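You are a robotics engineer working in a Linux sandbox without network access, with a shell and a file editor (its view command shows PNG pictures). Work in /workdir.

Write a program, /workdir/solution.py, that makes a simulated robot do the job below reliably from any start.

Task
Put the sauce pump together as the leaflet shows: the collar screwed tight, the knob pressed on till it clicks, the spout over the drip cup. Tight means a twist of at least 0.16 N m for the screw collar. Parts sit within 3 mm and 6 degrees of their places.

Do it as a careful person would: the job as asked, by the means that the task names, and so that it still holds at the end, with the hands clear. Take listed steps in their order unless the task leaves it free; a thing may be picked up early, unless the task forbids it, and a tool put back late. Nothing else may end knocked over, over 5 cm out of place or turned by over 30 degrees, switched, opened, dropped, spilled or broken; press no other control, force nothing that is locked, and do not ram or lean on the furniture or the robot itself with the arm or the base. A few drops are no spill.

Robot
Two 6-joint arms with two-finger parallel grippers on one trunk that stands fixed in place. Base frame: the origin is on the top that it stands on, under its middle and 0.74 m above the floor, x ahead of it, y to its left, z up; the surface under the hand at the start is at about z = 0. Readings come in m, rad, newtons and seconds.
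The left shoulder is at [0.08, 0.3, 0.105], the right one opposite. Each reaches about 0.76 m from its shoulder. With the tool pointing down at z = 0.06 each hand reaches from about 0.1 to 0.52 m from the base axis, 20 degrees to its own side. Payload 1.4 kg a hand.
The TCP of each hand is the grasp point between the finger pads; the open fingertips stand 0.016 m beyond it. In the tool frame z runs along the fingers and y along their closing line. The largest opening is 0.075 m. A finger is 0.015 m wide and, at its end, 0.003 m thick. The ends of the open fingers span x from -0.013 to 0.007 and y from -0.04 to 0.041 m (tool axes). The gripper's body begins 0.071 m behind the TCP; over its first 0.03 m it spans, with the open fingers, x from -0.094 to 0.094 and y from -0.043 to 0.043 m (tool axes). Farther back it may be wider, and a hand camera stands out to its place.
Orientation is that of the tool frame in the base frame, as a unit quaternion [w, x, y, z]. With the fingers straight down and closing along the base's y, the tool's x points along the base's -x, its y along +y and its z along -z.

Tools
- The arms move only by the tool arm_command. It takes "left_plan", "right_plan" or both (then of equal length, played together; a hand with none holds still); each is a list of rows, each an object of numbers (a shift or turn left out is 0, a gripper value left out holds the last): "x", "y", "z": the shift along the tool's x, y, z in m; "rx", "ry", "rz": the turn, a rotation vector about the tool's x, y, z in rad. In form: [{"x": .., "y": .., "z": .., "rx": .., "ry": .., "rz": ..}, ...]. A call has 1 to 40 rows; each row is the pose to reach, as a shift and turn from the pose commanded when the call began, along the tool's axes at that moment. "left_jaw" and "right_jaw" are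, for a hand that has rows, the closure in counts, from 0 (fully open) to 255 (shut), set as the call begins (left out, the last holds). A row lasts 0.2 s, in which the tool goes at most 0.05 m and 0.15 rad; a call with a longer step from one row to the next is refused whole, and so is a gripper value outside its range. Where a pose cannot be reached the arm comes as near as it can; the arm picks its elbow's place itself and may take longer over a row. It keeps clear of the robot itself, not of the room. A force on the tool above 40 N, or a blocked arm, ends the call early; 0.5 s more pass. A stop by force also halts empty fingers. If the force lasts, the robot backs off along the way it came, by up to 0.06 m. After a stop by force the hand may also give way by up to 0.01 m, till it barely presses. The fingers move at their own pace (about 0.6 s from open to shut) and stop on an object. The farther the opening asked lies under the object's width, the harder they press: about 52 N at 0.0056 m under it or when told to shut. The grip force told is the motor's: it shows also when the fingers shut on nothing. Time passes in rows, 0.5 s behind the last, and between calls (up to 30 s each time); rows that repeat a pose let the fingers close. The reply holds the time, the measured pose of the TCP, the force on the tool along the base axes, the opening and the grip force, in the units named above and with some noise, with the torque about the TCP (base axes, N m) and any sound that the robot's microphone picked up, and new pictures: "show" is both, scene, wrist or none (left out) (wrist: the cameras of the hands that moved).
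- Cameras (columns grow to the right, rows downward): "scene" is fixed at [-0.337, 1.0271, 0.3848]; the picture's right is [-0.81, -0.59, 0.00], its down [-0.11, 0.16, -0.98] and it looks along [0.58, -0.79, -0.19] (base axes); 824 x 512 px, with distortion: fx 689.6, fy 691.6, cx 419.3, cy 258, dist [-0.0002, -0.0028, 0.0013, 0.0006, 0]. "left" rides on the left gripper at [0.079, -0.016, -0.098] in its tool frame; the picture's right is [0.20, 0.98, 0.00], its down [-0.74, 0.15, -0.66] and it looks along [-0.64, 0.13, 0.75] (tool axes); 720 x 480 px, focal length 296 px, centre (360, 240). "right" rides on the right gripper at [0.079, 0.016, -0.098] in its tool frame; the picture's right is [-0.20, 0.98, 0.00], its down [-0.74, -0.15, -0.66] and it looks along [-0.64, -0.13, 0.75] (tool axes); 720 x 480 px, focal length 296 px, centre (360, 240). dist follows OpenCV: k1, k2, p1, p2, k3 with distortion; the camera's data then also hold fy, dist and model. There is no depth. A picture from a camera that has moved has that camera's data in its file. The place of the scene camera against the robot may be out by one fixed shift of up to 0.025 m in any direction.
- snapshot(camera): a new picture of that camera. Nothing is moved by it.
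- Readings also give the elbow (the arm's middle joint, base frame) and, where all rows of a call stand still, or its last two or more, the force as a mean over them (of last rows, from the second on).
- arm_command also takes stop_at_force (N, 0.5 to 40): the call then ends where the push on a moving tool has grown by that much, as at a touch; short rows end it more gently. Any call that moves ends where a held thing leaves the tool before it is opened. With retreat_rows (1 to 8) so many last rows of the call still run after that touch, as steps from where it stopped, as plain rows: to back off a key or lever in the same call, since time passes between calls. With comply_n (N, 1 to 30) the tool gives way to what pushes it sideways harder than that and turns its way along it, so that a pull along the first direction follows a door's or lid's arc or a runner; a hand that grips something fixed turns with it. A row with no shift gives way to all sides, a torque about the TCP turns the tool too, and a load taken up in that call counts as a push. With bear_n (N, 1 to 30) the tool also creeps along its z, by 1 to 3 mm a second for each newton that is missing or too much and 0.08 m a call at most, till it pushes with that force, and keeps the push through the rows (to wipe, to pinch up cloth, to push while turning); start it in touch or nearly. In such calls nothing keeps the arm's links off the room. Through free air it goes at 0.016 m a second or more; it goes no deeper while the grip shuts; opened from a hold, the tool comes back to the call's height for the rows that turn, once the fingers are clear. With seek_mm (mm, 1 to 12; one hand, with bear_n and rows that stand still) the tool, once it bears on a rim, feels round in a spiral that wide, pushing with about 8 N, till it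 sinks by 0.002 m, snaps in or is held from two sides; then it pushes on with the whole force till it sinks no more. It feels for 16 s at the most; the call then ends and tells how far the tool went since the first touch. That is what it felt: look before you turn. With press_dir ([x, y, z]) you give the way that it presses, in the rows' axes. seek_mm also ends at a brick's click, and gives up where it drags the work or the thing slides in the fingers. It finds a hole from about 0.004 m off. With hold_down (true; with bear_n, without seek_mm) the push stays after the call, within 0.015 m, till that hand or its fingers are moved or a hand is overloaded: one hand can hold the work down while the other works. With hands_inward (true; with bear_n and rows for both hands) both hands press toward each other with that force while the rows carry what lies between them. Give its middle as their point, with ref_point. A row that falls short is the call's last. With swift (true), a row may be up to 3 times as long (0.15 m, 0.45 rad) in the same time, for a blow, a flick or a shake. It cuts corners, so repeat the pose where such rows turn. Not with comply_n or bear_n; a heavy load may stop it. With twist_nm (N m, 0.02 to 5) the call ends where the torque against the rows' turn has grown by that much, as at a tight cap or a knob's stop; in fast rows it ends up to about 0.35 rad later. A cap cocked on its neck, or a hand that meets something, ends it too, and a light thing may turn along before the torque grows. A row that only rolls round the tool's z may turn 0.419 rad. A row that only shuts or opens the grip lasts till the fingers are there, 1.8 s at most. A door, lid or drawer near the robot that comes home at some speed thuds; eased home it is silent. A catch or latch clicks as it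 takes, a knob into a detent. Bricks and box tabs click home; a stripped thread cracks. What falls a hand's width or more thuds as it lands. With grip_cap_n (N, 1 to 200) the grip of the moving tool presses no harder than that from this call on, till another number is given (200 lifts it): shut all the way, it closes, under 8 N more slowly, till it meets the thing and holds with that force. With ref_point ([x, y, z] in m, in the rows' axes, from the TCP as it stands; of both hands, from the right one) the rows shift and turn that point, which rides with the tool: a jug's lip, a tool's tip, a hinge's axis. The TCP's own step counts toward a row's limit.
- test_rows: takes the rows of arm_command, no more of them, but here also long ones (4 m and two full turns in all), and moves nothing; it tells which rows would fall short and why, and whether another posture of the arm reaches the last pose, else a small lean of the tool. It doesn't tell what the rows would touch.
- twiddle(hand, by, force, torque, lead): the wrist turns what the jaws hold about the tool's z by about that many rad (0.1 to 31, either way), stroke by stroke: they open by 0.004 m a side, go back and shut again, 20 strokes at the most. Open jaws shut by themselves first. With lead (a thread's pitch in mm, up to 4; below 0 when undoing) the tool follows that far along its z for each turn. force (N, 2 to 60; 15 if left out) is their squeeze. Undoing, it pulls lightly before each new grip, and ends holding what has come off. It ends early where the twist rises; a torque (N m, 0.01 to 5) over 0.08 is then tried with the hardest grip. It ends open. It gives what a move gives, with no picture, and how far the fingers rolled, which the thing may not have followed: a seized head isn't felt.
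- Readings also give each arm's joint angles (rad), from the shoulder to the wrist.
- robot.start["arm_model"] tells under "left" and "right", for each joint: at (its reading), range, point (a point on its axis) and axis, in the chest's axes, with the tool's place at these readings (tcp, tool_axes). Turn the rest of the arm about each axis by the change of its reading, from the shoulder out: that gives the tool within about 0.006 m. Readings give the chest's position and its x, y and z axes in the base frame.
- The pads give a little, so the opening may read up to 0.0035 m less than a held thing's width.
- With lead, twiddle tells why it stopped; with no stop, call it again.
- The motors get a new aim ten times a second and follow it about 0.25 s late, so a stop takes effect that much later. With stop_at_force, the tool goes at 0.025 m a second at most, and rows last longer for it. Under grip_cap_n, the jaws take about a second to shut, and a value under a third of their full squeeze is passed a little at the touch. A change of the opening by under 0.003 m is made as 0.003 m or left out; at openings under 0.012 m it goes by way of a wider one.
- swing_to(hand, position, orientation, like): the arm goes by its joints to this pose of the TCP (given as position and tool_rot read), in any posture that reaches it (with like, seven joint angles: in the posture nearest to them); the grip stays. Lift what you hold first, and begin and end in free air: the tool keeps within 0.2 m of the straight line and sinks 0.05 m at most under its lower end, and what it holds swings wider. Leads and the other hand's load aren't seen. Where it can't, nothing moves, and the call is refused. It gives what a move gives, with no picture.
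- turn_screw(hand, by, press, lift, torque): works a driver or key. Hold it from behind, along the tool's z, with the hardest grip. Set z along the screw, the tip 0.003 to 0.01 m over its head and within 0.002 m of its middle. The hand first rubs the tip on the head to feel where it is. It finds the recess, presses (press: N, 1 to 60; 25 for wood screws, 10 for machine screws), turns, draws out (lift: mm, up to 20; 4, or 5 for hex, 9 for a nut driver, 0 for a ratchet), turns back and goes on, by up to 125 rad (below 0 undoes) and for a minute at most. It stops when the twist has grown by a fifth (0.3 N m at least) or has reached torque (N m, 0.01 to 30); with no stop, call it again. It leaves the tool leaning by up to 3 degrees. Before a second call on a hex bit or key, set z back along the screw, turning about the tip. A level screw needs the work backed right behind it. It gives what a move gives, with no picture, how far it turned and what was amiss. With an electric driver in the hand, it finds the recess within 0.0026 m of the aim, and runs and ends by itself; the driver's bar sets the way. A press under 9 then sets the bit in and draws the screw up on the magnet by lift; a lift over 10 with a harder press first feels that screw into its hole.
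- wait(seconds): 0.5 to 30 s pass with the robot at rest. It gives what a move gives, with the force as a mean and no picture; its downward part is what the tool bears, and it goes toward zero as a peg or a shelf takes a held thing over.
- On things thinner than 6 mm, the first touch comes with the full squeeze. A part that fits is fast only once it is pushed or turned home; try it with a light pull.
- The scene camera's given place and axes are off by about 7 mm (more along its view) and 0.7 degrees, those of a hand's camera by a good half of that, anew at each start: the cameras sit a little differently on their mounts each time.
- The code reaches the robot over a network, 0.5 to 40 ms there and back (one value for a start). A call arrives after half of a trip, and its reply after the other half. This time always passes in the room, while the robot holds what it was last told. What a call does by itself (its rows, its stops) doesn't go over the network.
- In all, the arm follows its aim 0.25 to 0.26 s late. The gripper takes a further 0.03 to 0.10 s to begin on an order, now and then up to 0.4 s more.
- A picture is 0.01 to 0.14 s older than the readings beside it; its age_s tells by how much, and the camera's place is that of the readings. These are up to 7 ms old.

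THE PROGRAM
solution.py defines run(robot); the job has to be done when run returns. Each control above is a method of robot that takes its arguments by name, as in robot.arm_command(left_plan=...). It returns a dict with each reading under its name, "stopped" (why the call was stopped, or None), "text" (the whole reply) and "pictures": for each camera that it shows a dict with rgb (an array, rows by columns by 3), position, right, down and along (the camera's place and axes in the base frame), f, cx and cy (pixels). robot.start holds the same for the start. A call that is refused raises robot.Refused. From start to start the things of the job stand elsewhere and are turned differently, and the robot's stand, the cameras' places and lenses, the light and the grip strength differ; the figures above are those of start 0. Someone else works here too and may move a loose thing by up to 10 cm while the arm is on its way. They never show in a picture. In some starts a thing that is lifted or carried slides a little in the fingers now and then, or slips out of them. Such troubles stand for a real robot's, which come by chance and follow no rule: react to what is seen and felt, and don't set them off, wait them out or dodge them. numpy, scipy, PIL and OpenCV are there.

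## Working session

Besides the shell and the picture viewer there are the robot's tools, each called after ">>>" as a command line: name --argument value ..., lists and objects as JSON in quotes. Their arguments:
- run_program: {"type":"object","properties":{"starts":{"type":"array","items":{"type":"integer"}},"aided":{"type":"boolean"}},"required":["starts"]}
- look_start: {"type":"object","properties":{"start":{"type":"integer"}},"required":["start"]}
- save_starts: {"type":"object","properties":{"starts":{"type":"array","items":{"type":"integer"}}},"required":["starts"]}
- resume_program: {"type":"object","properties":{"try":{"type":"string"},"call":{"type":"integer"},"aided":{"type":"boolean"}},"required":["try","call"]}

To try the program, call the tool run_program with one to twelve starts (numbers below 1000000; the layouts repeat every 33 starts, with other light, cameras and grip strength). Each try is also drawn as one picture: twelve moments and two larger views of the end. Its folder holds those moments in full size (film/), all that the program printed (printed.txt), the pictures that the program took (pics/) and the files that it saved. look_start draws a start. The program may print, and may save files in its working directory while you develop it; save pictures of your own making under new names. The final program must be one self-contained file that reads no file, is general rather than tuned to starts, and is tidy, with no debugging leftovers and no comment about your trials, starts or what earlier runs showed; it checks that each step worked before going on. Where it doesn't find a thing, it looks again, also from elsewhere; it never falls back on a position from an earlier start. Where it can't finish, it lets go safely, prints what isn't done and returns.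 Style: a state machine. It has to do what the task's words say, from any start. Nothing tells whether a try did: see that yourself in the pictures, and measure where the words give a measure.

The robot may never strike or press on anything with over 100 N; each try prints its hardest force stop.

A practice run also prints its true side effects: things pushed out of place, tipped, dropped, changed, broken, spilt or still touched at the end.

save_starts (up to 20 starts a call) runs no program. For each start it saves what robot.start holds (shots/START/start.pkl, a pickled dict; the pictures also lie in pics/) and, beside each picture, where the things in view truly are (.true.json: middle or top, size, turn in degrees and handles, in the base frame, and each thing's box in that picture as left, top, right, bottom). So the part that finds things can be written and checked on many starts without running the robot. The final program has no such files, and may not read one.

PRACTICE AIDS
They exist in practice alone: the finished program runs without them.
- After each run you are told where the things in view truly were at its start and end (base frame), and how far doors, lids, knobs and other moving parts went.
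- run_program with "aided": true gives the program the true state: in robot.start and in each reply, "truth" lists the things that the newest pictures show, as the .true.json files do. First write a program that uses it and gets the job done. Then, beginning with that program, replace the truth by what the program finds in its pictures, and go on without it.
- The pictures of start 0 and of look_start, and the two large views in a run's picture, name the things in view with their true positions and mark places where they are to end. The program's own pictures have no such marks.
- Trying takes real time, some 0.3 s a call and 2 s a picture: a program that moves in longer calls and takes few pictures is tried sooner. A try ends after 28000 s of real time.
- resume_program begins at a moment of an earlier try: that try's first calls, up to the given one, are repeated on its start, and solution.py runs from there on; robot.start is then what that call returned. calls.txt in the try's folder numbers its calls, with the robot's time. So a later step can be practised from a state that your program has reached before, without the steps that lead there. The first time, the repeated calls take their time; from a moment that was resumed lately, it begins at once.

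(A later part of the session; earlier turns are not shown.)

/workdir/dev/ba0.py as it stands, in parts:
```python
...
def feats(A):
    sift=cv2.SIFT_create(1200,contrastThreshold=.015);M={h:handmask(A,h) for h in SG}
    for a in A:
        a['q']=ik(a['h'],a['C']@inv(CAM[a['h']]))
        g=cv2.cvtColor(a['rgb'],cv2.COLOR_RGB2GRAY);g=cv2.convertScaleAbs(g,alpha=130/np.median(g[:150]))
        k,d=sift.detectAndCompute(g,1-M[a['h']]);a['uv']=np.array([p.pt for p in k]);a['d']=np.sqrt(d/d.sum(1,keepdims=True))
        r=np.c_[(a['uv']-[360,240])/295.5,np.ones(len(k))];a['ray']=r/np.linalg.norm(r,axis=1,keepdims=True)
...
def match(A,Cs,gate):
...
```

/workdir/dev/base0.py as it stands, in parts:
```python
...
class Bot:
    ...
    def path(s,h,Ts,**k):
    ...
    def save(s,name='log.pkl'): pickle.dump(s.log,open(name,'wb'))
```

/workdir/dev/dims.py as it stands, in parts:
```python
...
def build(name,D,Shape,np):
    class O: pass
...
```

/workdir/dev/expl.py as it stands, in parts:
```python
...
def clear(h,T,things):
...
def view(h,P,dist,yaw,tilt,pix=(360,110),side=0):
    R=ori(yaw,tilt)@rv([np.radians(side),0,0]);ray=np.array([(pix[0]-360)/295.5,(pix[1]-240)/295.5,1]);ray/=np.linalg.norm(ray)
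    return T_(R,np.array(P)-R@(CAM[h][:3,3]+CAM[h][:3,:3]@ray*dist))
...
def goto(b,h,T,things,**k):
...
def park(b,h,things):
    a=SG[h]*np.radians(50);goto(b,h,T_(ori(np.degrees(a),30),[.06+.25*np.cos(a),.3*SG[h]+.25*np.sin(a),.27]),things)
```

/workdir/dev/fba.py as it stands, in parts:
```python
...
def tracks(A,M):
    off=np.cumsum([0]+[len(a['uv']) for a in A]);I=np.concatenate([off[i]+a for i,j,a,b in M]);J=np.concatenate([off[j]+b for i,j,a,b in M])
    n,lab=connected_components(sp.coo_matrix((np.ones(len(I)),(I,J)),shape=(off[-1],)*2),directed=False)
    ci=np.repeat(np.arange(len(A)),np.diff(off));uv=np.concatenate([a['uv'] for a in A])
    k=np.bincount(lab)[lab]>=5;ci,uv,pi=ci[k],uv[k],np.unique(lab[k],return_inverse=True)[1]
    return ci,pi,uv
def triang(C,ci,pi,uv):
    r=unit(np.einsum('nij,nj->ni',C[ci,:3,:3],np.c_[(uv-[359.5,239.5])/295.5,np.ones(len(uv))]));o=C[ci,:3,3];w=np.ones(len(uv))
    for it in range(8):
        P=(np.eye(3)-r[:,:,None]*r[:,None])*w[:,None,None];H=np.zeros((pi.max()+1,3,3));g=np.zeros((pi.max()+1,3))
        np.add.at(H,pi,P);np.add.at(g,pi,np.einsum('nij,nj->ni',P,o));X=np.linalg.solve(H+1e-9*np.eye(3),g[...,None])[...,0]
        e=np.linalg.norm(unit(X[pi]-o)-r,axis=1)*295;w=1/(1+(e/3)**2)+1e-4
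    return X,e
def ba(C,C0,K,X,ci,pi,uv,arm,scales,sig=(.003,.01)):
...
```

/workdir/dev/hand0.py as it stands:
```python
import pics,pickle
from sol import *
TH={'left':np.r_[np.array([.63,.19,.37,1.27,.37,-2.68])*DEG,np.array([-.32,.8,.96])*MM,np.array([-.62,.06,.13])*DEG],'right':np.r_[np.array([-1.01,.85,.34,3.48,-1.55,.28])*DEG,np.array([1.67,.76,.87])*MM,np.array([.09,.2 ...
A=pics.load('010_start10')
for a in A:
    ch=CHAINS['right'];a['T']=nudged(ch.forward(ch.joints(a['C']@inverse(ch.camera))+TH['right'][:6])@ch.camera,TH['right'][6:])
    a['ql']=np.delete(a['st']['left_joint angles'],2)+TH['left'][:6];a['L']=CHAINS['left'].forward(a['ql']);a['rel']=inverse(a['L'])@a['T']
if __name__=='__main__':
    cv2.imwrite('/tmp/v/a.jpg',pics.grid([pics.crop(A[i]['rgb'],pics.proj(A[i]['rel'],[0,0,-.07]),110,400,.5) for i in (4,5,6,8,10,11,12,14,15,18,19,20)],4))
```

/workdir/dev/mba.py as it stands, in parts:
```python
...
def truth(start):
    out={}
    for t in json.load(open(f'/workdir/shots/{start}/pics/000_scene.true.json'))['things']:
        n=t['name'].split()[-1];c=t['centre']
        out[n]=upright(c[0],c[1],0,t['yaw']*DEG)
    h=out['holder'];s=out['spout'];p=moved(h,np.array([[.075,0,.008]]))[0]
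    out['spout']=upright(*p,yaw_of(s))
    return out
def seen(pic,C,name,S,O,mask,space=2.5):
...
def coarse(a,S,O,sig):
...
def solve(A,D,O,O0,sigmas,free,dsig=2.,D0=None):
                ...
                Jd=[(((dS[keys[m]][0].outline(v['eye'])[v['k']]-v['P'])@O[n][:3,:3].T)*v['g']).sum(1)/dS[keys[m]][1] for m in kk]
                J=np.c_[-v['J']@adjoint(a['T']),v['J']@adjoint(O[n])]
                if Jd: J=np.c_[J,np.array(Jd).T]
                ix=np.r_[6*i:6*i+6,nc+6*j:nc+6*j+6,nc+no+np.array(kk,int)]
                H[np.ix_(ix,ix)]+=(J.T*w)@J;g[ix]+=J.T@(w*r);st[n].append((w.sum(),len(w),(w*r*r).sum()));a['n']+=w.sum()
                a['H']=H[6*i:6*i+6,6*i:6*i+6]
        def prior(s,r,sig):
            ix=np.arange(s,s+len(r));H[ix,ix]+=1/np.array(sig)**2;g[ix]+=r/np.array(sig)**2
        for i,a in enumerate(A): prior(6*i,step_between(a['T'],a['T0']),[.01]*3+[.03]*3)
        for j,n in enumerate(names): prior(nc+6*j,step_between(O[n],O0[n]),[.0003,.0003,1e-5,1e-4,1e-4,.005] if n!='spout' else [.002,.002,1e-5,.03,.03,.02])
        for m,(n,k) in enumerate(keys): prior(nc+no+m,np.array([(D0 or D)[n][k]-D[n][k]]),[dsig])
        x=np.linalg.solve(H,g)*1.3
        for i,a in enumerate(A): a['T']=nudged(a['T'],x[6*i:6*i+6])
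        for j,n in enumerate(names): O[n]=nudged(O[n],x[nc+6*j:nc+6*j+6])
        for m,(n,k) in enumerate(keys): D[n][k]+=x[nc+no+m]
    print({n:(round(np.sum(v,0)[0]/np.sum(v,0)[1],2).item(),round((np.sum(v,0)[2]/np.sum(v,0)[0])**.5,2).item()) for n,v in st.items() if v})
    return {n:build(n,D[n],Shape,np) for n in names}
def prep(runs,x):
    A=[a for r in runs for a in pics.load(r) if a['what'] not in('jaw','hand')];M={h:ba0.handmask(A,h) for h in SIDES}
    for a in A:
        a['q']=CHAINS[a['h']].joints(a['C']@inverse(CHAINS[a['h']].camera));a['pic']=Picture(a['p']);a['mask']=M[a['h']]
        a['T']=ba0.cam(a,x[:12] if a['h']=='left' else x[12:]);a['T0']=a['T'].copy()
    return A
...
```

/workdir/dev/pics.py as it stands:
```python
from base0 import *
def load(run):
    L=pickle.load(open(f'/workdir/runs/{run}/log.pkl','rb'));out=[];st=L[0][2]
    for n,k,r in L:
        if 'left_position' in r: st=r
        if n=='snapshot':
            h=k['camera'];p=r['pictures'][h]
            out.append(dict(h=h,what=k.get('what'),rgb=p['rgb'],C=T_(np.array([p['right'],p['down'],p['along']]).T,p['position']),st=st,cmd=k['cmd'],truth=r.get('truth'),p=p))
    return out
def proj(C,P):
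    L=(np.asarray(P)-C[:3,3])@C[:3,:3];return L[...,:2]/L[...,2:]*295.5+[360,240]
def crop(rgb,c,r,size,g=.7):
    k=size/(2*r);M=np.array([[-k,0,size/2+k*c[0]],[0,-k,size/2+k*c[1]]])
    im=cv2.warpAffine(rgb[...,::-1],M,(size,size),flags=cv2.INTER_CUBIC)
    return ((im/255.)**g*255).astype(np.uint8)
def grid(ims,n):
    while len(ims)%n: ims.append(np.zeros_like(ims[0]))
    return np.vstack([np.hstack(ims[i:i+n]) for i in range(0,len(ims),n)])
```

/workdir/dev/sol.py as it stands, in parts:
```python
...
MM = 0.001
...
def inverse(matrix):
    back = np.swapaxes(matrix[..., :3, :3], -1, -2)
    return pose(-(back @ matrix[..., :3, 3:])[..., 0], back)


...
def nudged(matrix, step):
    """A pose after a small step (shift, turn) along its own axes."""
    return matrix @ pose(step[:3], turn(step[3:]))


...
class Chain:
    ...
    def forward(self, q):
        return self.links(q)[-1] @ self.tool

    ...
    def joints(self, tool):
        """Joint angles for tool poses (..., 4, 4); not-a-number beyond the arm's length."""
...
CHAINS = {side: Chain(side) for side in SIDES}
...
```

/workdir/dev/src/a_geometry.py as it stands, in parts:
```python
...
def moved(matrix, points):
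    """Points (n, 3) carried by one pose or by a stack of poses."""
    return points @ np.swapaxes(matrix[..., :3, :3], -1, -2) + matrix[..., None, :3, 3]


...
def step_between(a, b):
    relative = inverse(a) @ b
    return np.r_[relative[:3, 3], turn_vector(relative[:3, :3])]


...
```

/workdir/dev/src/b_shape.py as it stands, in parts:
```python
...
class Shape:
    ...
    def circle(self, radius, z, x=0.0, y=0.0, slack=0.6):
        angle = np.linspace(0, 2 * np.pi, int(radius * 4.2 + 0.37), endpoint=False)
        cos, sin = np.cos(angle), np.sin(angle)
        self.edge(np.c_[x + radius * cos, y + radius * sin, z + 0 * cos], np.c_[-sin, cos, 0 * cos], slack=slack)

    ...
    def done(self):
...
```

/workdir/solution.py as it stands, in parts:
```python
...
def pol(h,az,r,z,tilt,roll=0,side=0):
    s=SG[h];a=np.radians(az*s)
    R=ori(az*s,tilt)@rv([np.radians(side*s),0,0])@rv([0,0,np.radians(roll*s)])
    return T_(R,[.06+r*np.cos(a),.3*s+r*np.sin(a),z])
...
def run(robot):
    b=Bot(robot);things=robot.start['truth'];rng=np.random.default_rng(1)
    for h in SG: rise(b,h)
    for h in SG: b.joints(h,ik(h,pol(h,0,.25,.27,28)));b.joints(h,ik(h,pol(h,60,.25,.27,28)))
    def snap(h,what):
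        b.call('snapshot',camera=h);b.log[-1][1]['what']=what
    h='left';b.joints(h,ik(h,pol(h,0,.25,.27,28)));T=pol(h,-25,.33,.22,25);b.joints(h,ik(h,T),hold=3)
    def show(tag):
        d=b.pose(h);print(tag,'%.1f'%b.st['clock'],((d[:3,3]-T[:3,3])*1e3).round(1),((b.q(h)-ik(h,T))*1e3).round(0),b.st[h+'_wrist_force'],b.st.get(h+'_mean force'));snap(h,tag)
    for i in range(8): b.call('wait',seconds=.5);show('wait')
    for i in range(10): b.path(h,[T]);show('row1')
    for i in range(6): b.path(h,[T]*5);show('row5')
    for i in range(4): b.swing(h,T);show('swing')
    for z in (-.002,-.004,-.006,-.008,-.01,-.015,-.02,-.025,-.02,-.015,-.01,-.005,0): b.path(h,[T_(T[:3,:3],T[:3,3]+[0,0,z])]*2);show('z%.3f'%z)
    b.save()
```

>>> run_program --starts '[10]' --aided true

```text
start 10: the program ran to its end; ended at 57 s after 92 calls; force stops 0; side effects: none; picture: runs/011_start10/film.png
truly, at the start (base frame, m): pump base middle [0.342, 0.039, 0.019], turned 88.0 degrees; sauce jar middle [0.378, 0.386, 0.05], turned -114.0 degrees; drip cup middle [0.166, 0.113, 0.01], turned -132.0 degrees; pump lid middle [0.399, 0.233, 0.007], turned -94.0 degrees; pump barrel middle [0.225, 0.257, 0.052], turned 118.0 degrees; valve ball middle [0.464, 0.165, 0.008], turned 14.0 degrees; pump spring middle [0.42, 0.135, 0.031], turned -14.0 degrees; pump plunger middle [0.519, -0.239, 0.043], turned 122.0 degrees; portion ring middle [0.398, -0.38, 0.007], turned -154.0 degrees; pump spout middle [0.38, -0.292, 0.077], turned -94.0 degrees; screw collar middle [0.135, -0.235, 0.009], turned -93.0 degrees; pump knob middle [0.178, -0.098, 0.014], turned -76.0 degrees; drying holder middle [0.401, -0.218, 0.029], turned -92.0 degrees; leaflet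 middle [0.602, 0.073, 0.133], turned -89.0 degrees
truly, at the end (base frame, m): pump base middle [0.342, 0.039, 0.019], turned 88.0 degrees; sauce jar middle [0.378, 0.386, 0.05], turned -114.0 degrees; drip cup middle [0.166, 0.113, 0.01], turned -132.0 degrees; pump lid middle [0.399, 0.233, 0.007], turned -94.0 degrees; pump barrel middle [0.225, 0.257, 0.052], turned 118.0 degrees; valve ball middle [0.464, 0.165, 0.008], turned 14.0 degrees; pump spring middle [0.42, 0.135, 0.031], turned -14.0 degrees; pump plunger middle [0.519, -0.239, 0.043], turned 122.0 degrees; portion ring middle [0.398, -0.38, 0.007], turned -154.0 degrees; pump spout middle [0.38, -0.292, 0.077], turned -94.0 degrees; screw collar middle [0.135, -0.235, 0.009], turned -93.0 degrees; pump knob middle [0.178, -0.098, 0.014], turned -76.0 degrees; leaflet middle [0.602, 0.073, 0.133], turned -89.0 degrees; drying holder middle [0.401, -0.218, 0.029], turned -92.0 degrees
27.6 [-2.2  0.9 -1.2] [-1. -1.  4.  8. -2.  5.] [-1.0, 0.2, -1.0] [-0.67, 0.5, -0.57]
row1 28.4 [-2.1  0.9 -1.2] [-1. -1.  4.  8. -2.  5.] [-0.9, 0.6, 0.0] [-1.35, 0.52, -1.0]
row1 29.2 [-2.1  0.9 -1.2] [-1. -1.  4.  8. -2.  5.] [-1.2, 0.1, -0.5] [-0.67, 0.57, -0.36]
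row1 30.0 [-2.1  0.9 -1.2] [-1. -1.  4.  8. -2.  5.] [-0.4, 0.0, -0.8] [-0.82, 0.07, -0.71]
row1 30.8 [-2.1  0.9 -1.1] [-1. -1.  4.  8. -2.  5.] [-1.6, 0.5, -0.3] [-0.56, 0.08, -0.39]
row1 31.6 [-2.1  0.9 -1.1] [-1. -1.  4.  8. -2.  5.] [-0.7, 0.7, 0.1] [-0.68, 0.28, -0.31]
row5 33.2 [-1.9  1.  -1. ] [-1. -1.  4.  8. -2.  5.] [-0.6, -0.3, -1.0] [-0.65, 0.24, -0.02]
row5 34.8 [-1.9  1.  -1. ] [-1. -1.  4.  8. -2.  5.] [-0.3, 1.2, -1.5] [-0.91, 0.12, -0.29]
row5 36.4 [-1.9  1.  -1. ] [-1. -1.  4.  8. -2.  5.] [-0.8, 1.5, 0.0] [-0.72, 0.19, -0.38]
row5 38.0 [-1.9  0.9 -1. ] [-1. -1.  4.  8. -2.  5.] [0.5, -0.5, -0.2] [-0.69, 0.11, 0.04]
row5 39.6 [-1.8  0.9 -1. ] [-1. -1.  4.  6. -2.  5.] [-1.5, -0.5, -0.3] [-0.63, 0.24, -0.31]
row5 41.2 [-1.8  0.9 -1. ] [-1. -1.  3.  6. -2.  5.] [-1.0, -0.1, -0.7] [-0.41, 0.26, -0.34]
swing 42.0 [-2.4  0.1 -1.1] [-0. -1.  3.  6. -2.  5.] [-1.9, 0.6, -2.5] None
swing 42.8 [-2.1  0.2 -0.9] [-0. -1.  3.  6. -2.  5.] [-1.7, 0.0, -1.2] None
swing 43.6 [-2.1  0.2 -0.8] [-0. -1.  3.  6. -2.  5.] [-2.0, 1.0, -2.3] None
swing 44.4 [-2.   0.2 -0.8] [-0.  0.  1.  6. -2.  5.] [-1.8, 1.4, -2.4] None
z-0.002 45.4 [-2.   0.3 -1.6] [-0. -1.  4.  4. -2.  5.] [1.7, -0.8, 1.6] None
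z-0.004 46.4 [-1.9 -0.3 -4.2] [ 2. -1. 17. -5. -2.  5.] [2.2, -0.4, 1.8] None
z-0.006 47.4 [-1.2 -0.3 -7.3] [  2.  -1.  29. -15.  -2.   5.] [3.3, -1.4, 2.4] None
z-0.008 48.4 [-2.1 -0.  -9.6] [  2.  -7.  45. -24.  -2.   5.] [3.2, -0.4, 2.7] None
z-0.010 49.4 [ -1.9  -0.2 -11.9] [  2.  -8.  57. -34.  -2.   5.] [2.6, -1.5, 1.4] None
z-0.015 50.4 [ -1.4   0.3 -16.2] [ -0. -14.  80. -52.  -2.   5.] [2.4, -1.4, 2.6] None
z-0.020 51.4 [ -1.8   0.6 -20.3] [ -0. -21. 102. -69.  -2.   5.] [2.1, -0.8, 2.5] None
z-0.025 52.4 [ -1.7  -0.1 -25.5] [  2. -22. 127. -90.  -2.   5.] [2.2, -0.7, 2.4] None
z-0.020 53.4 [  0.9  -0.9 -20.6] [ -0. -22. 109. -88.  -2.   5.] [-1.1, 0.0, -1.9] None
z-0.015 54.4 [  0.5  -1.3 -14. ] [  2. -22.  83. -69.  -2.   5.] [-1.3, 1.2, -2.0] None
z-0.010 55.4 [ 0.9 -1.1 -9. ] [ -0. -15.  55. -48.  -2.   5.] [-2.0, 0.7, -2.7] None
z-0.005 56.4 [ 0.3 -0.6 -3.7] [ -0. -10.  29. -26.  -2.   5.] [-2.7, 1.0, -3.8] None
z0.000 57.4 [ 0.6 -1.6  1. ] [ 2. -1.  1. -6. -2.  5.] [-1.8, 1.0, -2.2] None
```

```bash
cat /workdir/runs/011_start10/printed.txt
```

```text
wait 16.0 [-2.6  1.1 -1.5] [-1. -1.  6.  8. -2.  5.] [-2.3, 0.6, -1.6] [-2.06, 0.65, -1.9]
wait 17.1 [-2.5  1.  -1.5] [-1. -1.  6.  8. -2.  5.] [-2.0, 1.6, -1.0] [-1.57, 0.47, -1.39]
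wait 18.2 [-2.5  1.  -1.4] [-1. -1.  6.  8. -2.  5.] [-1.8, 1.0, -1.7] [-1.45, 0.67, -1.74]
wait 19.3 [-2.4  1.  -1.4] [-1. -1.  4.  8. -2.  5.] [-1.3, 0.7, -1.0] [-1.51, 0.78, -0.91]
wait 20.4 [-2.4  1.  -1.3] [-1. -1.  4.  8. -2.  5.] [-1.3, 0.8, -1.5] [-1.48, 0.73, -1.29]
wait 21.4 [-2.4  1.  -1.3] [-1. -1.  4.  8. -2.  5.] [-0.8, 0.7, -1.1] [-1.44, 0.58, -1.17]
wait 22.5 [-2.3  1.  -1.3] [-1. -1.  4.  8. -2.  5.] [-0.8, 0.3, -1.1] [-1.31, 0.33, -0.93]
wait 23.6 [-2.3  1.  -1.3] [-1. -1.  4.  8. -2.  5.] [-0.9, 0.6, -0.8] [-1.18, 0.33, -1.04]
row1 24.4 [-2.3  0.9 -1.2] [-1. -1.  4.  8. -2.  5.] [-1.4, 0.9, -0.3] [-1.37, 0.25, -0.98]
row1 25.2 [-2.2  0.9 -1.2] [-1. -1.  4.  8. -2.  5.] [-1.5, -0.3, -0.8] [-1.09, 0.02, -0.77]
row1 26.0 [-2.2  0.9 -1.2] [-1. -1.  4.  8. -2.  5.] [-2.0, 0.7, -1.1] [-1.55, 0.18, -0.76]
row1 26.8 [-2.2  0.9 -1.2] [-1. -1.  4.  8. -2.  5.] [-0.7, -0.4, -0.9] [-0.64, 0.25, -0.54]
row1 27.6 [-2.2  0.9 -1.2] [-1. -1.  4.  8. -2.  5.] [-1.0, 0.2, -1.0] [-0.67, 0.5, -0.57]
row1 28.4 [-2.1  0.9 -1.2] [-1. -1.  4.  8. -2.  5.] [-0.9, 0.6, 0.0] [-1.35, 0.52, -1.0]
row1 29.2 [-2.1  0.9 -1.2] [-1. -1.  4.  8. -2.  5.] [-1.2, 0.1, -0.5] [-0.67, 0.57, -0.36]
row1 30.0 [-2.1  0.9 -1.2] [-1. -1.  4.  8. -2.  5.] [-0.4, 0.0, -0.8] [-0.82, 0.07, -0.71]
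row1 30.8 [-2.1  0.9 -1.1] [-1. -1.  4.  8. -2.  5.] [-1.6, 0.5, -0.3] [-0.56, 0.08, -0.39]
row1 31.6 [-2.1  0.9 -1.1] [-1. -1.  4.  8. -2.  5.] [-0.7, 0.7, 0.1] [-0.68, 0.28, -0.31]
row5 33.2 [-1.9  1.  -1. ] [-1. -1.  4.  8. -2.  5.] [-0.6, -0.3, -1.0] [-0.65, 0.24, -0.02]
row5 34.8 [-1.9  1.  -1. ] [-1. -1.  4.  8. -2.  5.] [-0.3, 1.2, -1.5] [-0.91, 0.12, -0.29]
row5 36.4 [-1.9  1.  -1. ] [-1. -1.  4.  8. -2.  5.] [-0.8, 1.5, 0.0] [-0.72, 0.19, -0.38]
row5 38.0 [-1.9  0.9 -1. ] [-1. -1.  4.  8. -2.  5.] [0.5, -0.5, -0.2] [-0.69, 0.11, 0.04]
row5 39.6 [-1.8  0.9 -1. ] [-1. -1.  4.  6. -2.  5.] [-1.5, -0.5, -0.3] [-0.63, 0.24, -0.31]
row5 41.2 [-1.8  0.9 -1. ] [-1. -1.  3.  6. -2.  5.] [-1.0, -0.1, -0.7] [-0.41, 0.26, -0.34]
swing 42.0 [-2.4  0.1 -1.1] [-0. -1.  3.  6. -2.  5.] [-1.9, 0.6, -2.5] None
swing 42.8 [-2.1  0.2 -0.9] [-0. -1.  3.  6. -2.  5.] [-1.7, 0.0, -1.2] None
swing 43.6 [-2.1  0.2 -0.8] [-0. -1.  3.  6. -2.  5.] [-2.0, 1.0, -2.3] None
swing 44.4 [-2.   0.2 -0.8] [-0.  0.  1.  6. -2.  5.] [-1.8, 1.4, -2.4] None
z-0.002 45.4 [-2.   0.3 -1.6] [-0. -1.  4.  4. -2.  5.] [1.7, -0.8, 1.6] None
z-0.004 46.4 [-1.9 -0.3 -4.2] [ 2. -1. 17. -5. -2.  5.] [2.2, -0.4, 1.8] None
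z-0.006 47.4 [-1.2 -0.3 -7.3] [  2.  -1.  29. -15.  -2.   5.] [3.3, -1.4, 2.4] None
z-0.008 48.4 [-2.1 -0.  -9.6] [  2.  -7.  45. -24.  -2.   5.] [3.2, -0.4, 2.7] None
z-0.010 49.4 [ -1.9  -0.2 -11.9] [  2.  -8.  57. -34.  -2.   5.] [2.6, -1.5, 1.4] None
z-0.015 50.4 [ -1.4   0.3 -16.2] [ -0. -14.  80. -52.  -2.   5.] [2.4, -1.4, 2.6] None
z-0.020 51.4 [ -1.8   0.6 -20.3] [ -0. -21. 102. -69.  -2.   5.] [2.1, -0.8, 2.5] None
z-0.025 52.4 [ -1.7  -0.1 -25.5] [  2. -22. 127. -90.  -2.   5.] [2.2, -0.7, 2.4] None
z-0.020 53.4 [  0.9  -0.9 -20.6] [ -0. -22. 109. -88.  -2.   5.] [-1.1, 0.0, -1.9] None
z-0.015 54.4 [  0.5  -1.3 -14. ] [  2. -22.  83. -69.  -2.   5.] [-1.3, 1.2, -2.0] None
z-0.010 55.4 [ 0.9 -1.1 -9. ] [ -0. -15.  55. -48.  -2.   5.] [-2.0, 0.7, -2.7] None
z-0.005 56.4 [ 0.3 -0.6 -3.7] [ -0. -10.  29. -26.  -2.   5.] [-2.7, 1.0, -3.8] None
z0.000 57.4 [ 0.6 -1.6  1. ] [ 2. -1.  1. -6. -2.  5.] [-1.8, 1.0, -2.2] None
```

```bash
cd /workdir; python - <<'E'
s=open('/workdir/solution.py').read()
i=s.index("    h='left';b.joints(h,ik(h,pol(h,0,.25,.27,28)));T=pol")
s=s[:i]+'''    h='left';b.joints(h,ik(h,pol(h,0,.25,.27,28)));rng=np.random.default_rng(0)
    for p,T0 in enumerate((pol(h,-25,.33,.22,25),pol(h,-35,.28,.2,15,40,8))):
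        b.joints(h,ik(h,T0))
        for mode in ('side','plain'):
          for i in range(8):
            T=T_(T0[:3,:3],T0[:3,3]+np.r_[rng.uniform(-.002,.002,2),0]);q=ik(h,T);up=ik(h,T_(T[:3,:3],T[:3,3]+[0,0,.008]));s=np.where(up-q>-1e-3,1,-1)
            qb=q+s*np.maximum(np.abs(up-q),[.014,.016,.02,.03,.024,.03]) if mode=='side' else up
            b.path(h,[fk(h,q+(qb-q)*f) for f in (1,1,1,.6,.3,.1,0,0)]);snap(h,f'{p} {mode} 0')
            for k in (1,2):
                b.path(h,[T_(T[:3,:3],T[:3,3]-[0,0,.01*(k-1+f)]) for f in (.3,.6,.9,1,1)]);snap(h,f'{p} {mode} {k}')
    b.save()
'''
open('/workdir/solution.py','w').write(s)
E
cd dev; cat > rep.py <<'E'
import sys,pickle,pics,ba0
from sol import *
from hand0 import TH
import fba
np.set_printoptions(precision=2,suppress=True,linewidth=190)
A=pics.load(sys.argv[1]);B=pics.load('009_start10')[48:88:2];A=A+B;ba0.SG={'left':1};ba0.feats(A)
C=[ba0.cam(a,TH['left']) for a in A];rng=np.random.default_rng(0);M=[]
for i in range(len(A)):
    for j in set(rng.integers(0,len(A),10))|{i-1}|set(len(A)-1-rng.integers(0,20,5)):
        if j>=0 and j!=i: M+=[(i,j,a,b) for _,_,a,b in ba0.match([A[j],A[i]],[C[j],C[i]],6)]
ci,pi,uv=fba.tracks(A,M);C=np.array(C);C0=C.copy();X,e=fba.triang(C,ci,pi,uv)
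good=(np.linalg.norm(X,axis=1)<2)[pi]&(e<8);ci,pi,uv=ci[good],pi[good],uv[good]-.25
fba.ba(C,C0,np.array([[295.5,0,359.5,239.5]]*2),X,ci,pi,uv,np.zeros(len(A),int),(3,3,2,1.5,1,1,.7,.7,.7))
ch=CHAINS['left'];Mi=inverse(nudged(ch.camera,TH['left'][6:]));R={}
for a,c,c0 in zip(A[:-20],C,C0):
    t=(c@Mi)[:3,3];R.setdefault(a['what'],[]).append(np.r_[t-ch.forward(ch.joints(a['cmd']['left'])+TH['left'][:6])[:3,3],t-(c0@Mi)[:3,3]]*1e3)
for k,v in R.items(): v=np.array(v);print(k,'true-cmd',v[:,:3].mean(0),v[:,:3].std(0),'true-read',v[:,3:].mean(0),v[:,3:].std(0))
E
```

```text
(no output)
```

>>> run_program --starts '[10]' --aided true

```text
start 10: the program ran to its end; ended at 189 s after 203 calls; force stops 0; side effects: none; picture: runs/012_start10/film.png
truly, at the start (base frame, m): pump base middle [0.342, 0.039, 0.019], turned 88.0 degrees; sauce jar middle [0.378, 0.386, 0.05], turned -114.0 degrees; drip cup middle [0.166, 0.113, 0.01], turned -132.0 degrees; pump lid middle [0.399, 0.233, 0.007], turned -94.0 degrees; pump barrel middle [0.225, 0.257, 0.052], turned 118.0 degrees; valve ball middle [0.464, 0.165, 0.008], turned 14.0 degrees; pump spring middle [0.42, 0.135, 0.031], turned -14.0 degrees; pump plunger middle [0.519, -0.239, 0.043], turned 122.0 degrees; portion ring middle [0.398, -0.38, 0.007], turned -154.0 degrees; pump spout middle [0.38, -0.292, 0.077], turned -94.0 degrees; screw collar middle [0.135, -0.235, 0.009], turned -93.0 degrees; pump knob middle [0.178, -0.098, 0.014], turned -76.0 degrees; drying holder middle [0.401, -0.218, 0.029], turned -92.0 degrees; leaflet middle [0.602, 0.073, 0.133], turned -89.0 degrees
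truly, at the end (base frame, m): pump base middle [0.342, 0.039, 0.019], turned 88.0 degrees; sauce jar middle [0.378, 0.386, 0.05], turned -114.0 degrees; drip cup middle [0.166, 0.113, 0.01], turned -132.0 degrees; pump lid middle [0.399, 0.233, 0.007], turned -94.0 degrees; pump barrel middle [0.225, 0.257, 0.052], turned 118.0 degrees; valve ball middle [0.464, 0.165, 0.008], turned 14.0 degrees; pump spring middle [0.42, 0.135, 0.031], turned -14.0 degrees; pump plunger middle [0.519, -0.239, 0.043], turned 122.0 degrees; portion ring middle [0.398, -0.38, 0.007], turned -154.0 degrees; pump spout middle [0.38, -0.292, 0.077], turned -94.0 degrees; screw collar middle [0.135, -0.235, 0.009], turned -93.0 degrees; pump knob middle [0.178, -0.098, 0.014], turned -76.0 degrees; leaflet middle [0.602, 0.073, 0.133], turned -89.0 degrees; drying holder middle [0.401, -0.218, 0.029], turned -92.0 degrees
```

```bash
cd /workdir/dev; OMP_NUM_THREADS=2 python rep.py 012_start10
```

```text
res [0.15 0.32 0.9  2.65] K [[295.3336, -0.0011, 358.706, 239.9421], [295.5, 0.0, 359.5, 239.5]]
0 side 0 true-cmd [-1.03  0.61 -1.38] [0.15 0.62 0.41] true-read [ 0.23 -0.44 -0.25] [0.11 0.16 0.11]
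0 side 1 true-cmd [-0.55  0.49 -1.45] [0.37 0.44 0.66] true-read [ 0.3  -0.26 -0.43] [0.2  0.38 0.24]
0 side 2 true-cmd [-0.6   0.53 -1.35] [0.38 0.59 0.6 ] true-read [ 0.25 -0.44 -0.35] [0.22 0.18 0.08]
0 plain 0 true-cmd [ 0.31  1.6  -1.13] [0.7  0.79 1.  ] true-read [ 0.48  0.34 -0.28] [0.2  0.52 0.29]
0 plain 1 true-cmd [ 0.41  1.5  -1.68] [0.54 0.74 0.39] true-read [ 0.53  0.22 -0.39] [0.21 0.58 0.15]
0 plain 2 true-cmd [ 0.41  1.38 -1.48] [0.59 0.56 0.66] true-read [ 0.47  0.12 -0.37] [0.39 0.61 0.14]
1 side 0 true-cmd [-0.03  0.9  -0.87] [0.46 0.37 0.28] true-read [-0.72 -0.35  0.29] [0.1  0.09 0.1 ]
1 side 1 true-cmd [ 0.23  0.99 -0.77] [0.45 0.3  0.48] true-read [-0.66 -0.4   0.33] [0.27 0.28 0.44]
1 side 2 true-cmd [ 0.1   1.15 -1.22] [0.37 0.39 0.38] true-read [-0.52 -0.04  0.01] [0.2  0.23 0.15]
1 plain 0 true-cmd [ 1.04  0.39 -1.13] [0.35 0.67 0.49] true-read [-0.3  0.2  0.3] [0.21 0.34 0.1 ]
1 plain 1 true-cmd [ 1.15  0.36 -1.28] [0.43 0.66 0.33] true-read [-0.38  0.21  0.1 ] [0.38 0.54 0.4 ]
1 plain 2 true-cmd [ 1.05  0.48 -1.49] [0.58 0.53 0.32] true-read [-0.37  0.06 -0.01] [0.32 0.28 0.11]
```

```bash
cd /workdir
python - <<'E'
s=open('/workdir/solution.py').read()
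i=s.index("    h='left';b.joints(h,ik(h,pol(h,0,.25,.27,28)));rng")
s=s[:i]+'''    off={'left':np.radians([.63,.19,.37,1.27,.37,-2.68]),'right':np.radians([-1.01,.85,.34,3.48,-1.55,.28])}
    th={t['name']:t for t in things}
    for h,names in (('left',['pump barrel','pump knob','pump spring','drip cup']),('right',['screw collar','pump knob','pump plunger','pump spout','portion ring'])):
        for n in names:
            t=th[n];done=[]
            for it in range(4000):
                P=np.array(t['centre'])+[0,0,rng.uniform(-.1,.45)*t['size'][2]]
                T=view(h,P,rng.uniform(.12,.19),rng.uniform(-180,180),rng.uniform(-20,55),(rng.uniform(250,470),rng.uniform(90,170)),rng.uniform(-25,25));q=ik(h,T)
                if not ok(q,.15) or clear(h,T,things)<.022 or np.hypot(*((T@CAM[h])[:2,3]-[.06,.3*SG[h]]))<.12: continue
                d=(T@CAM[h])[:3,3]-P;d/=np.linalg.norm(d)
                if any(d@e>np.cos(.4) for e in done): continue
                done.append(d)
                if goto(b,h,fk(h,q-off[h]),things): snap(h,n)
                if len(done)>=6: break
            print(n,len(done))
        park(b,h,things)
    b.save()
'''
open('/workdir/solution.py','w').write(s)
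E
```

```text
(no output)
```

>>> run_program --starts '[10]' --aided true

```text
start 10: the program ran to its end; ended at 204 s after 113 calls; force stops 0; side effects: none; picture: runs/013_start10/film.png
truly, at the start (base frame, m): pump base middle [0.342, 0.039, 0.019], turned 88.0 degrees; sauce jar middle [0.378, 0.386, 0.05], turned -114.0 degrees; drip cup middle [0.166, 0.113, 0.01], turned -132.0 degrees; pump lid middle [0.399, 0.233, 0.007], turned -94.0 degrees; pump barrel middle [0.225, 0.257, 0.052], turned 118.0 degrees; valve ball middle [0.464, 0.165, 0.008], turned 14.0 degrees; pump spring middle [0.42, 0.135, 0.031], turned -14.0 degrees; pump plunger middle [0.519, -0.239, 0.043], turned 122.0 degrees; portion ring middle [0.398, -0.38, 0.007], turned -154.0 degrees; pump spout middle [0.38, -0.292, 0.077], turned -94.0 degrees; screw collar middle [0.135, -0.235, 0.009], turned -93.0 degrees; pump knob middle [0.178, -0.098, 0.014], turned -76.0 degrees; drying holder middle [0.401, -0.218, 0.029], turned -92.0 degrees; leaflet middle [0.602, 0.073, 0.133], turned -89.0 degrees
truly, at the end (base frame, m): pump base middle [0.342, 0.039, 0.019], turned 88.0 degrees; sauce jar middle [0.378, 0.386, 0.05], turned -114.0 degrees; drip cup middle [0.166, 0.113, 0.01], turned -132.0 degrees; pump lid middle [0.399, 0.233, 0.007], turned -94.0 degrees; pump barrel middle [0.225, 0.257, 0.052], turned 118.0 degrees; valve ball middle [0.464, 0.165, 0.008], turned 14.0 degrees; pump spring middle [0.42, 0.135, 0.031], turned -14.0 degrees; pump plunger middle [0.519, -0.239, 0.043], turned 122.0 degrees; portion ring middle [0.398, -0.38, 0.007], turned -154.0 degrees; pump spout middle [0.38, -0.292, 0.077], turned -94.0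 degrees; screw collar middle [0.135, -0.235, 0.009], turned -93.0 degrees; pump knob middle [0.178, -0.098, 0.014], turned -76.0 degrees; drying holder middle [0.401, -0.218, 0.029], turned -92.0 degrees; leaflet middle [0.602, 0.073, 0.133], turned -89.0 degrees
pump barrel 6
pump knob 6
pump spring 6
drip cup 6
screw collar 3
pump knob 6
pump plunger 6
pump spout 6
portion ring 6
```

```bash
cd /workdir/dev; cat > mba3.py <<'E'
from mba import *
from hand0 import TH
def prep3():
    A=prep(['007_start10','013_start10'],np.r_[TH['left'],TH['right']]);return A
if __name__=='__main__':
    A=prep3();T,O,D=pickle.load(open('mba2.pkl','rb'));O0=truth(10)
    for n in O:
        if n!='spout': O[n]=O0[n].copy()
    S={n:build(n,D[n],Shape,np) for n in O}
    for a in A: coarse(a,S,O,np.array([.0015]*3+[.004]*3));a['pic']._chamfer=None
    fixed={('lid','w'),('lid','l'),('lid','h'),('base','w'),('base','l'),('jar','h'),('jar','l'),('barrel','h'),('plunger','h')}
    S=solve(A,D,O,O0,(2,1.5,1.2,1,1,.8),lambda n,k:(n,k) not in fixed and k not in('c','f'))
    for n in D: print(n,{k:round(float(v),1) for k,v in D[n].items()})
    print(np.median(np.abs([step_between(a['T0'],a['T']) for a in A]),0)*1e3)
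    pickle.dump(([a['T'] for a in A],O,D),open('mba3.pkl','wb'))
E
sed -i 's/\[\.01\]\*3+\[\.03\]\*3/[.001]*3+[.003]*3/' mba.py; OMP_NUM_THREADS=2 python mba3.py
cat > show.py <<'E'
import sys,pickle,pics
from mba import *
def zoom(a,S,O,n,size=520,dots=True,pad=1.05,at=None,rad=None):
    X=moved(O[n],(S[n].middle if at is None else np.array(at)*MM)[None]);L=moved(inverse(a['T']),X)[0];c=L[:2]/L[2]*295.5+[359.5,239.5];r=(S[n].reach if rad is None else rad*MM)/L[2]*295.5*pad;k=size/2/r
    im=pics.crop(a['rgb'],c,r,size,.75)
    if dots:
        for m in S:
            v=seen(a['pic'],a['T'],m,S,O,a['mask'],2.5)
            if v:
                for p in v['uv']: cv2.circle(im,tuple(((size/2-k*(p-c))*4).astype(int)),4,(0,255,0),-1,cv2.LINE_AA,2)
    return im
if __name__=='__main__':
    from mba3 import prep3
    A=prep3();T,O,D=pickle.load(open('mba3.pkl','rb'));S={n:build(n,D[n],Shape,np) for n in O};ims=[]
    for a,t in zip(A,T): a['T']=t
    for n in sys.argv[1:]:
        B=[a for a in A if a['what'].endswith(n)];B.sort(key=lambda a:(a['h']!='left',np.linalg.norm(a['T'][:3,3]-O[n][:3,3])))
        ims+=[zoom(B[0],S,O,n,400,False),zoom(B[0],S,O,n,400),zoom(B[2],S,O,n,400,False),zoom(B[2],S,O,n,400)]
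    cv2.imwrite('/tmp/v/a.jpg',pics.grid(ims,4))
E
python show.py barrel plunger knob collar
```

```text
{'base': (0.51, 0.58), 'jar': (0.58, 0.47), 'cup': (0.32, 0.72), 'lid': (0.68, 0.43), 'barrel': (0.54, 0.59), 'ball': (0.61, 0.68), 'plunger': (0.47, 0.69), 'ring': (0.2, 0.86), 'spout': (0.43, 0.74), 'collar': (0.33, 0.76), 'knob': (0.38, 0.86), 'holder': (0.46, 0.69)}
base {'w': 110.0, 'l': 210.0, 't': 11.8, 'jy': 30.1, 'jw': 67.4, 'jl': 130.8, 'jiw': 63.5, 'jil': 127.1, 'jh': 36.6, 'cy': -69.0, 'cw': 67.3, 'cl': 59.7, 'ciw': 67.3, 'cil': 59.7, 'ch': 17.9}
jar {'w': 57.3, 'l': 120.0, 'h': 100.0, 'iw': 52.8, 'il': 115.1, 'c': 4.0, 'f': 3.0}
cup {'w': 55.1, 'l': 48.2, 'h': 18.9, 'iw': 54.6, 'il': 46.6, 'c': 4.0, 'f': 3.0}
lid {'w': 58.0, 'l': 120.0, 'h': 14.0, 'p': 8.1, 'pw': 50.1, 'pl': 111.5, 'by': 22.2, 'bw': 34.8, 'sy': -34.0, 'sw': 17.7}
barrel {'r': 15.1, 'k0': 76.0, 'kw': 32.6, 'f0': 86.4, 'f1': 92.3, 'fr': 23.7, 'nr': 15.1, 'h': 104.0, 'br': 13.2}
ball {'r': 7.6}
plunger {'pr': 11.6, 'ph': 12.1, 'r': 2.7, 'h': 85.0}
ring {'r': 10.9, 'h': 15.6, 'br': 5.1}
collar {'r': 20.5, 'h': 16.5, 'br': 5.3}
knob {'r': 18.9, 'h': 28.0, 'h1': 23.8, 'h0': 13.5, 'sr': 11.4}
holder {'w': 198.4, 'l': 71.2, 't': 5.9, 'sx': 74.8, 'sr': 6.6, 'sh': 58.8, 'px': 0.0, 'pr': 3.4, 'ph': 29.4, 'bx': -67.6, 'brr': 5.4, 'bh': 15.0}
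spout {'r': 5.8, 'k0': 76.1, 'kw': 17.1, 'f0': 86.6, 'f1': 92.2, 'fw': 28.8, 'top': 132.9, 'out': 63.7, 'end': 111.4, 'b': 10.9, 'pr': 4.8}
[1.63 1.18 2.19 5.33 7.16 5.66]Traceback (most recent call last):
  File "/workdir/dev/show.py", line 18, in <module>
    ims+=[zoom(B[0],S,O,n,400,False),zoom(B[0],S,O,n,400),zoom(B[2],S,O,n,400,False),zoom(B[2],S,O,n,400)]
                                                               ~^^^
IndexError: list index out of range
```

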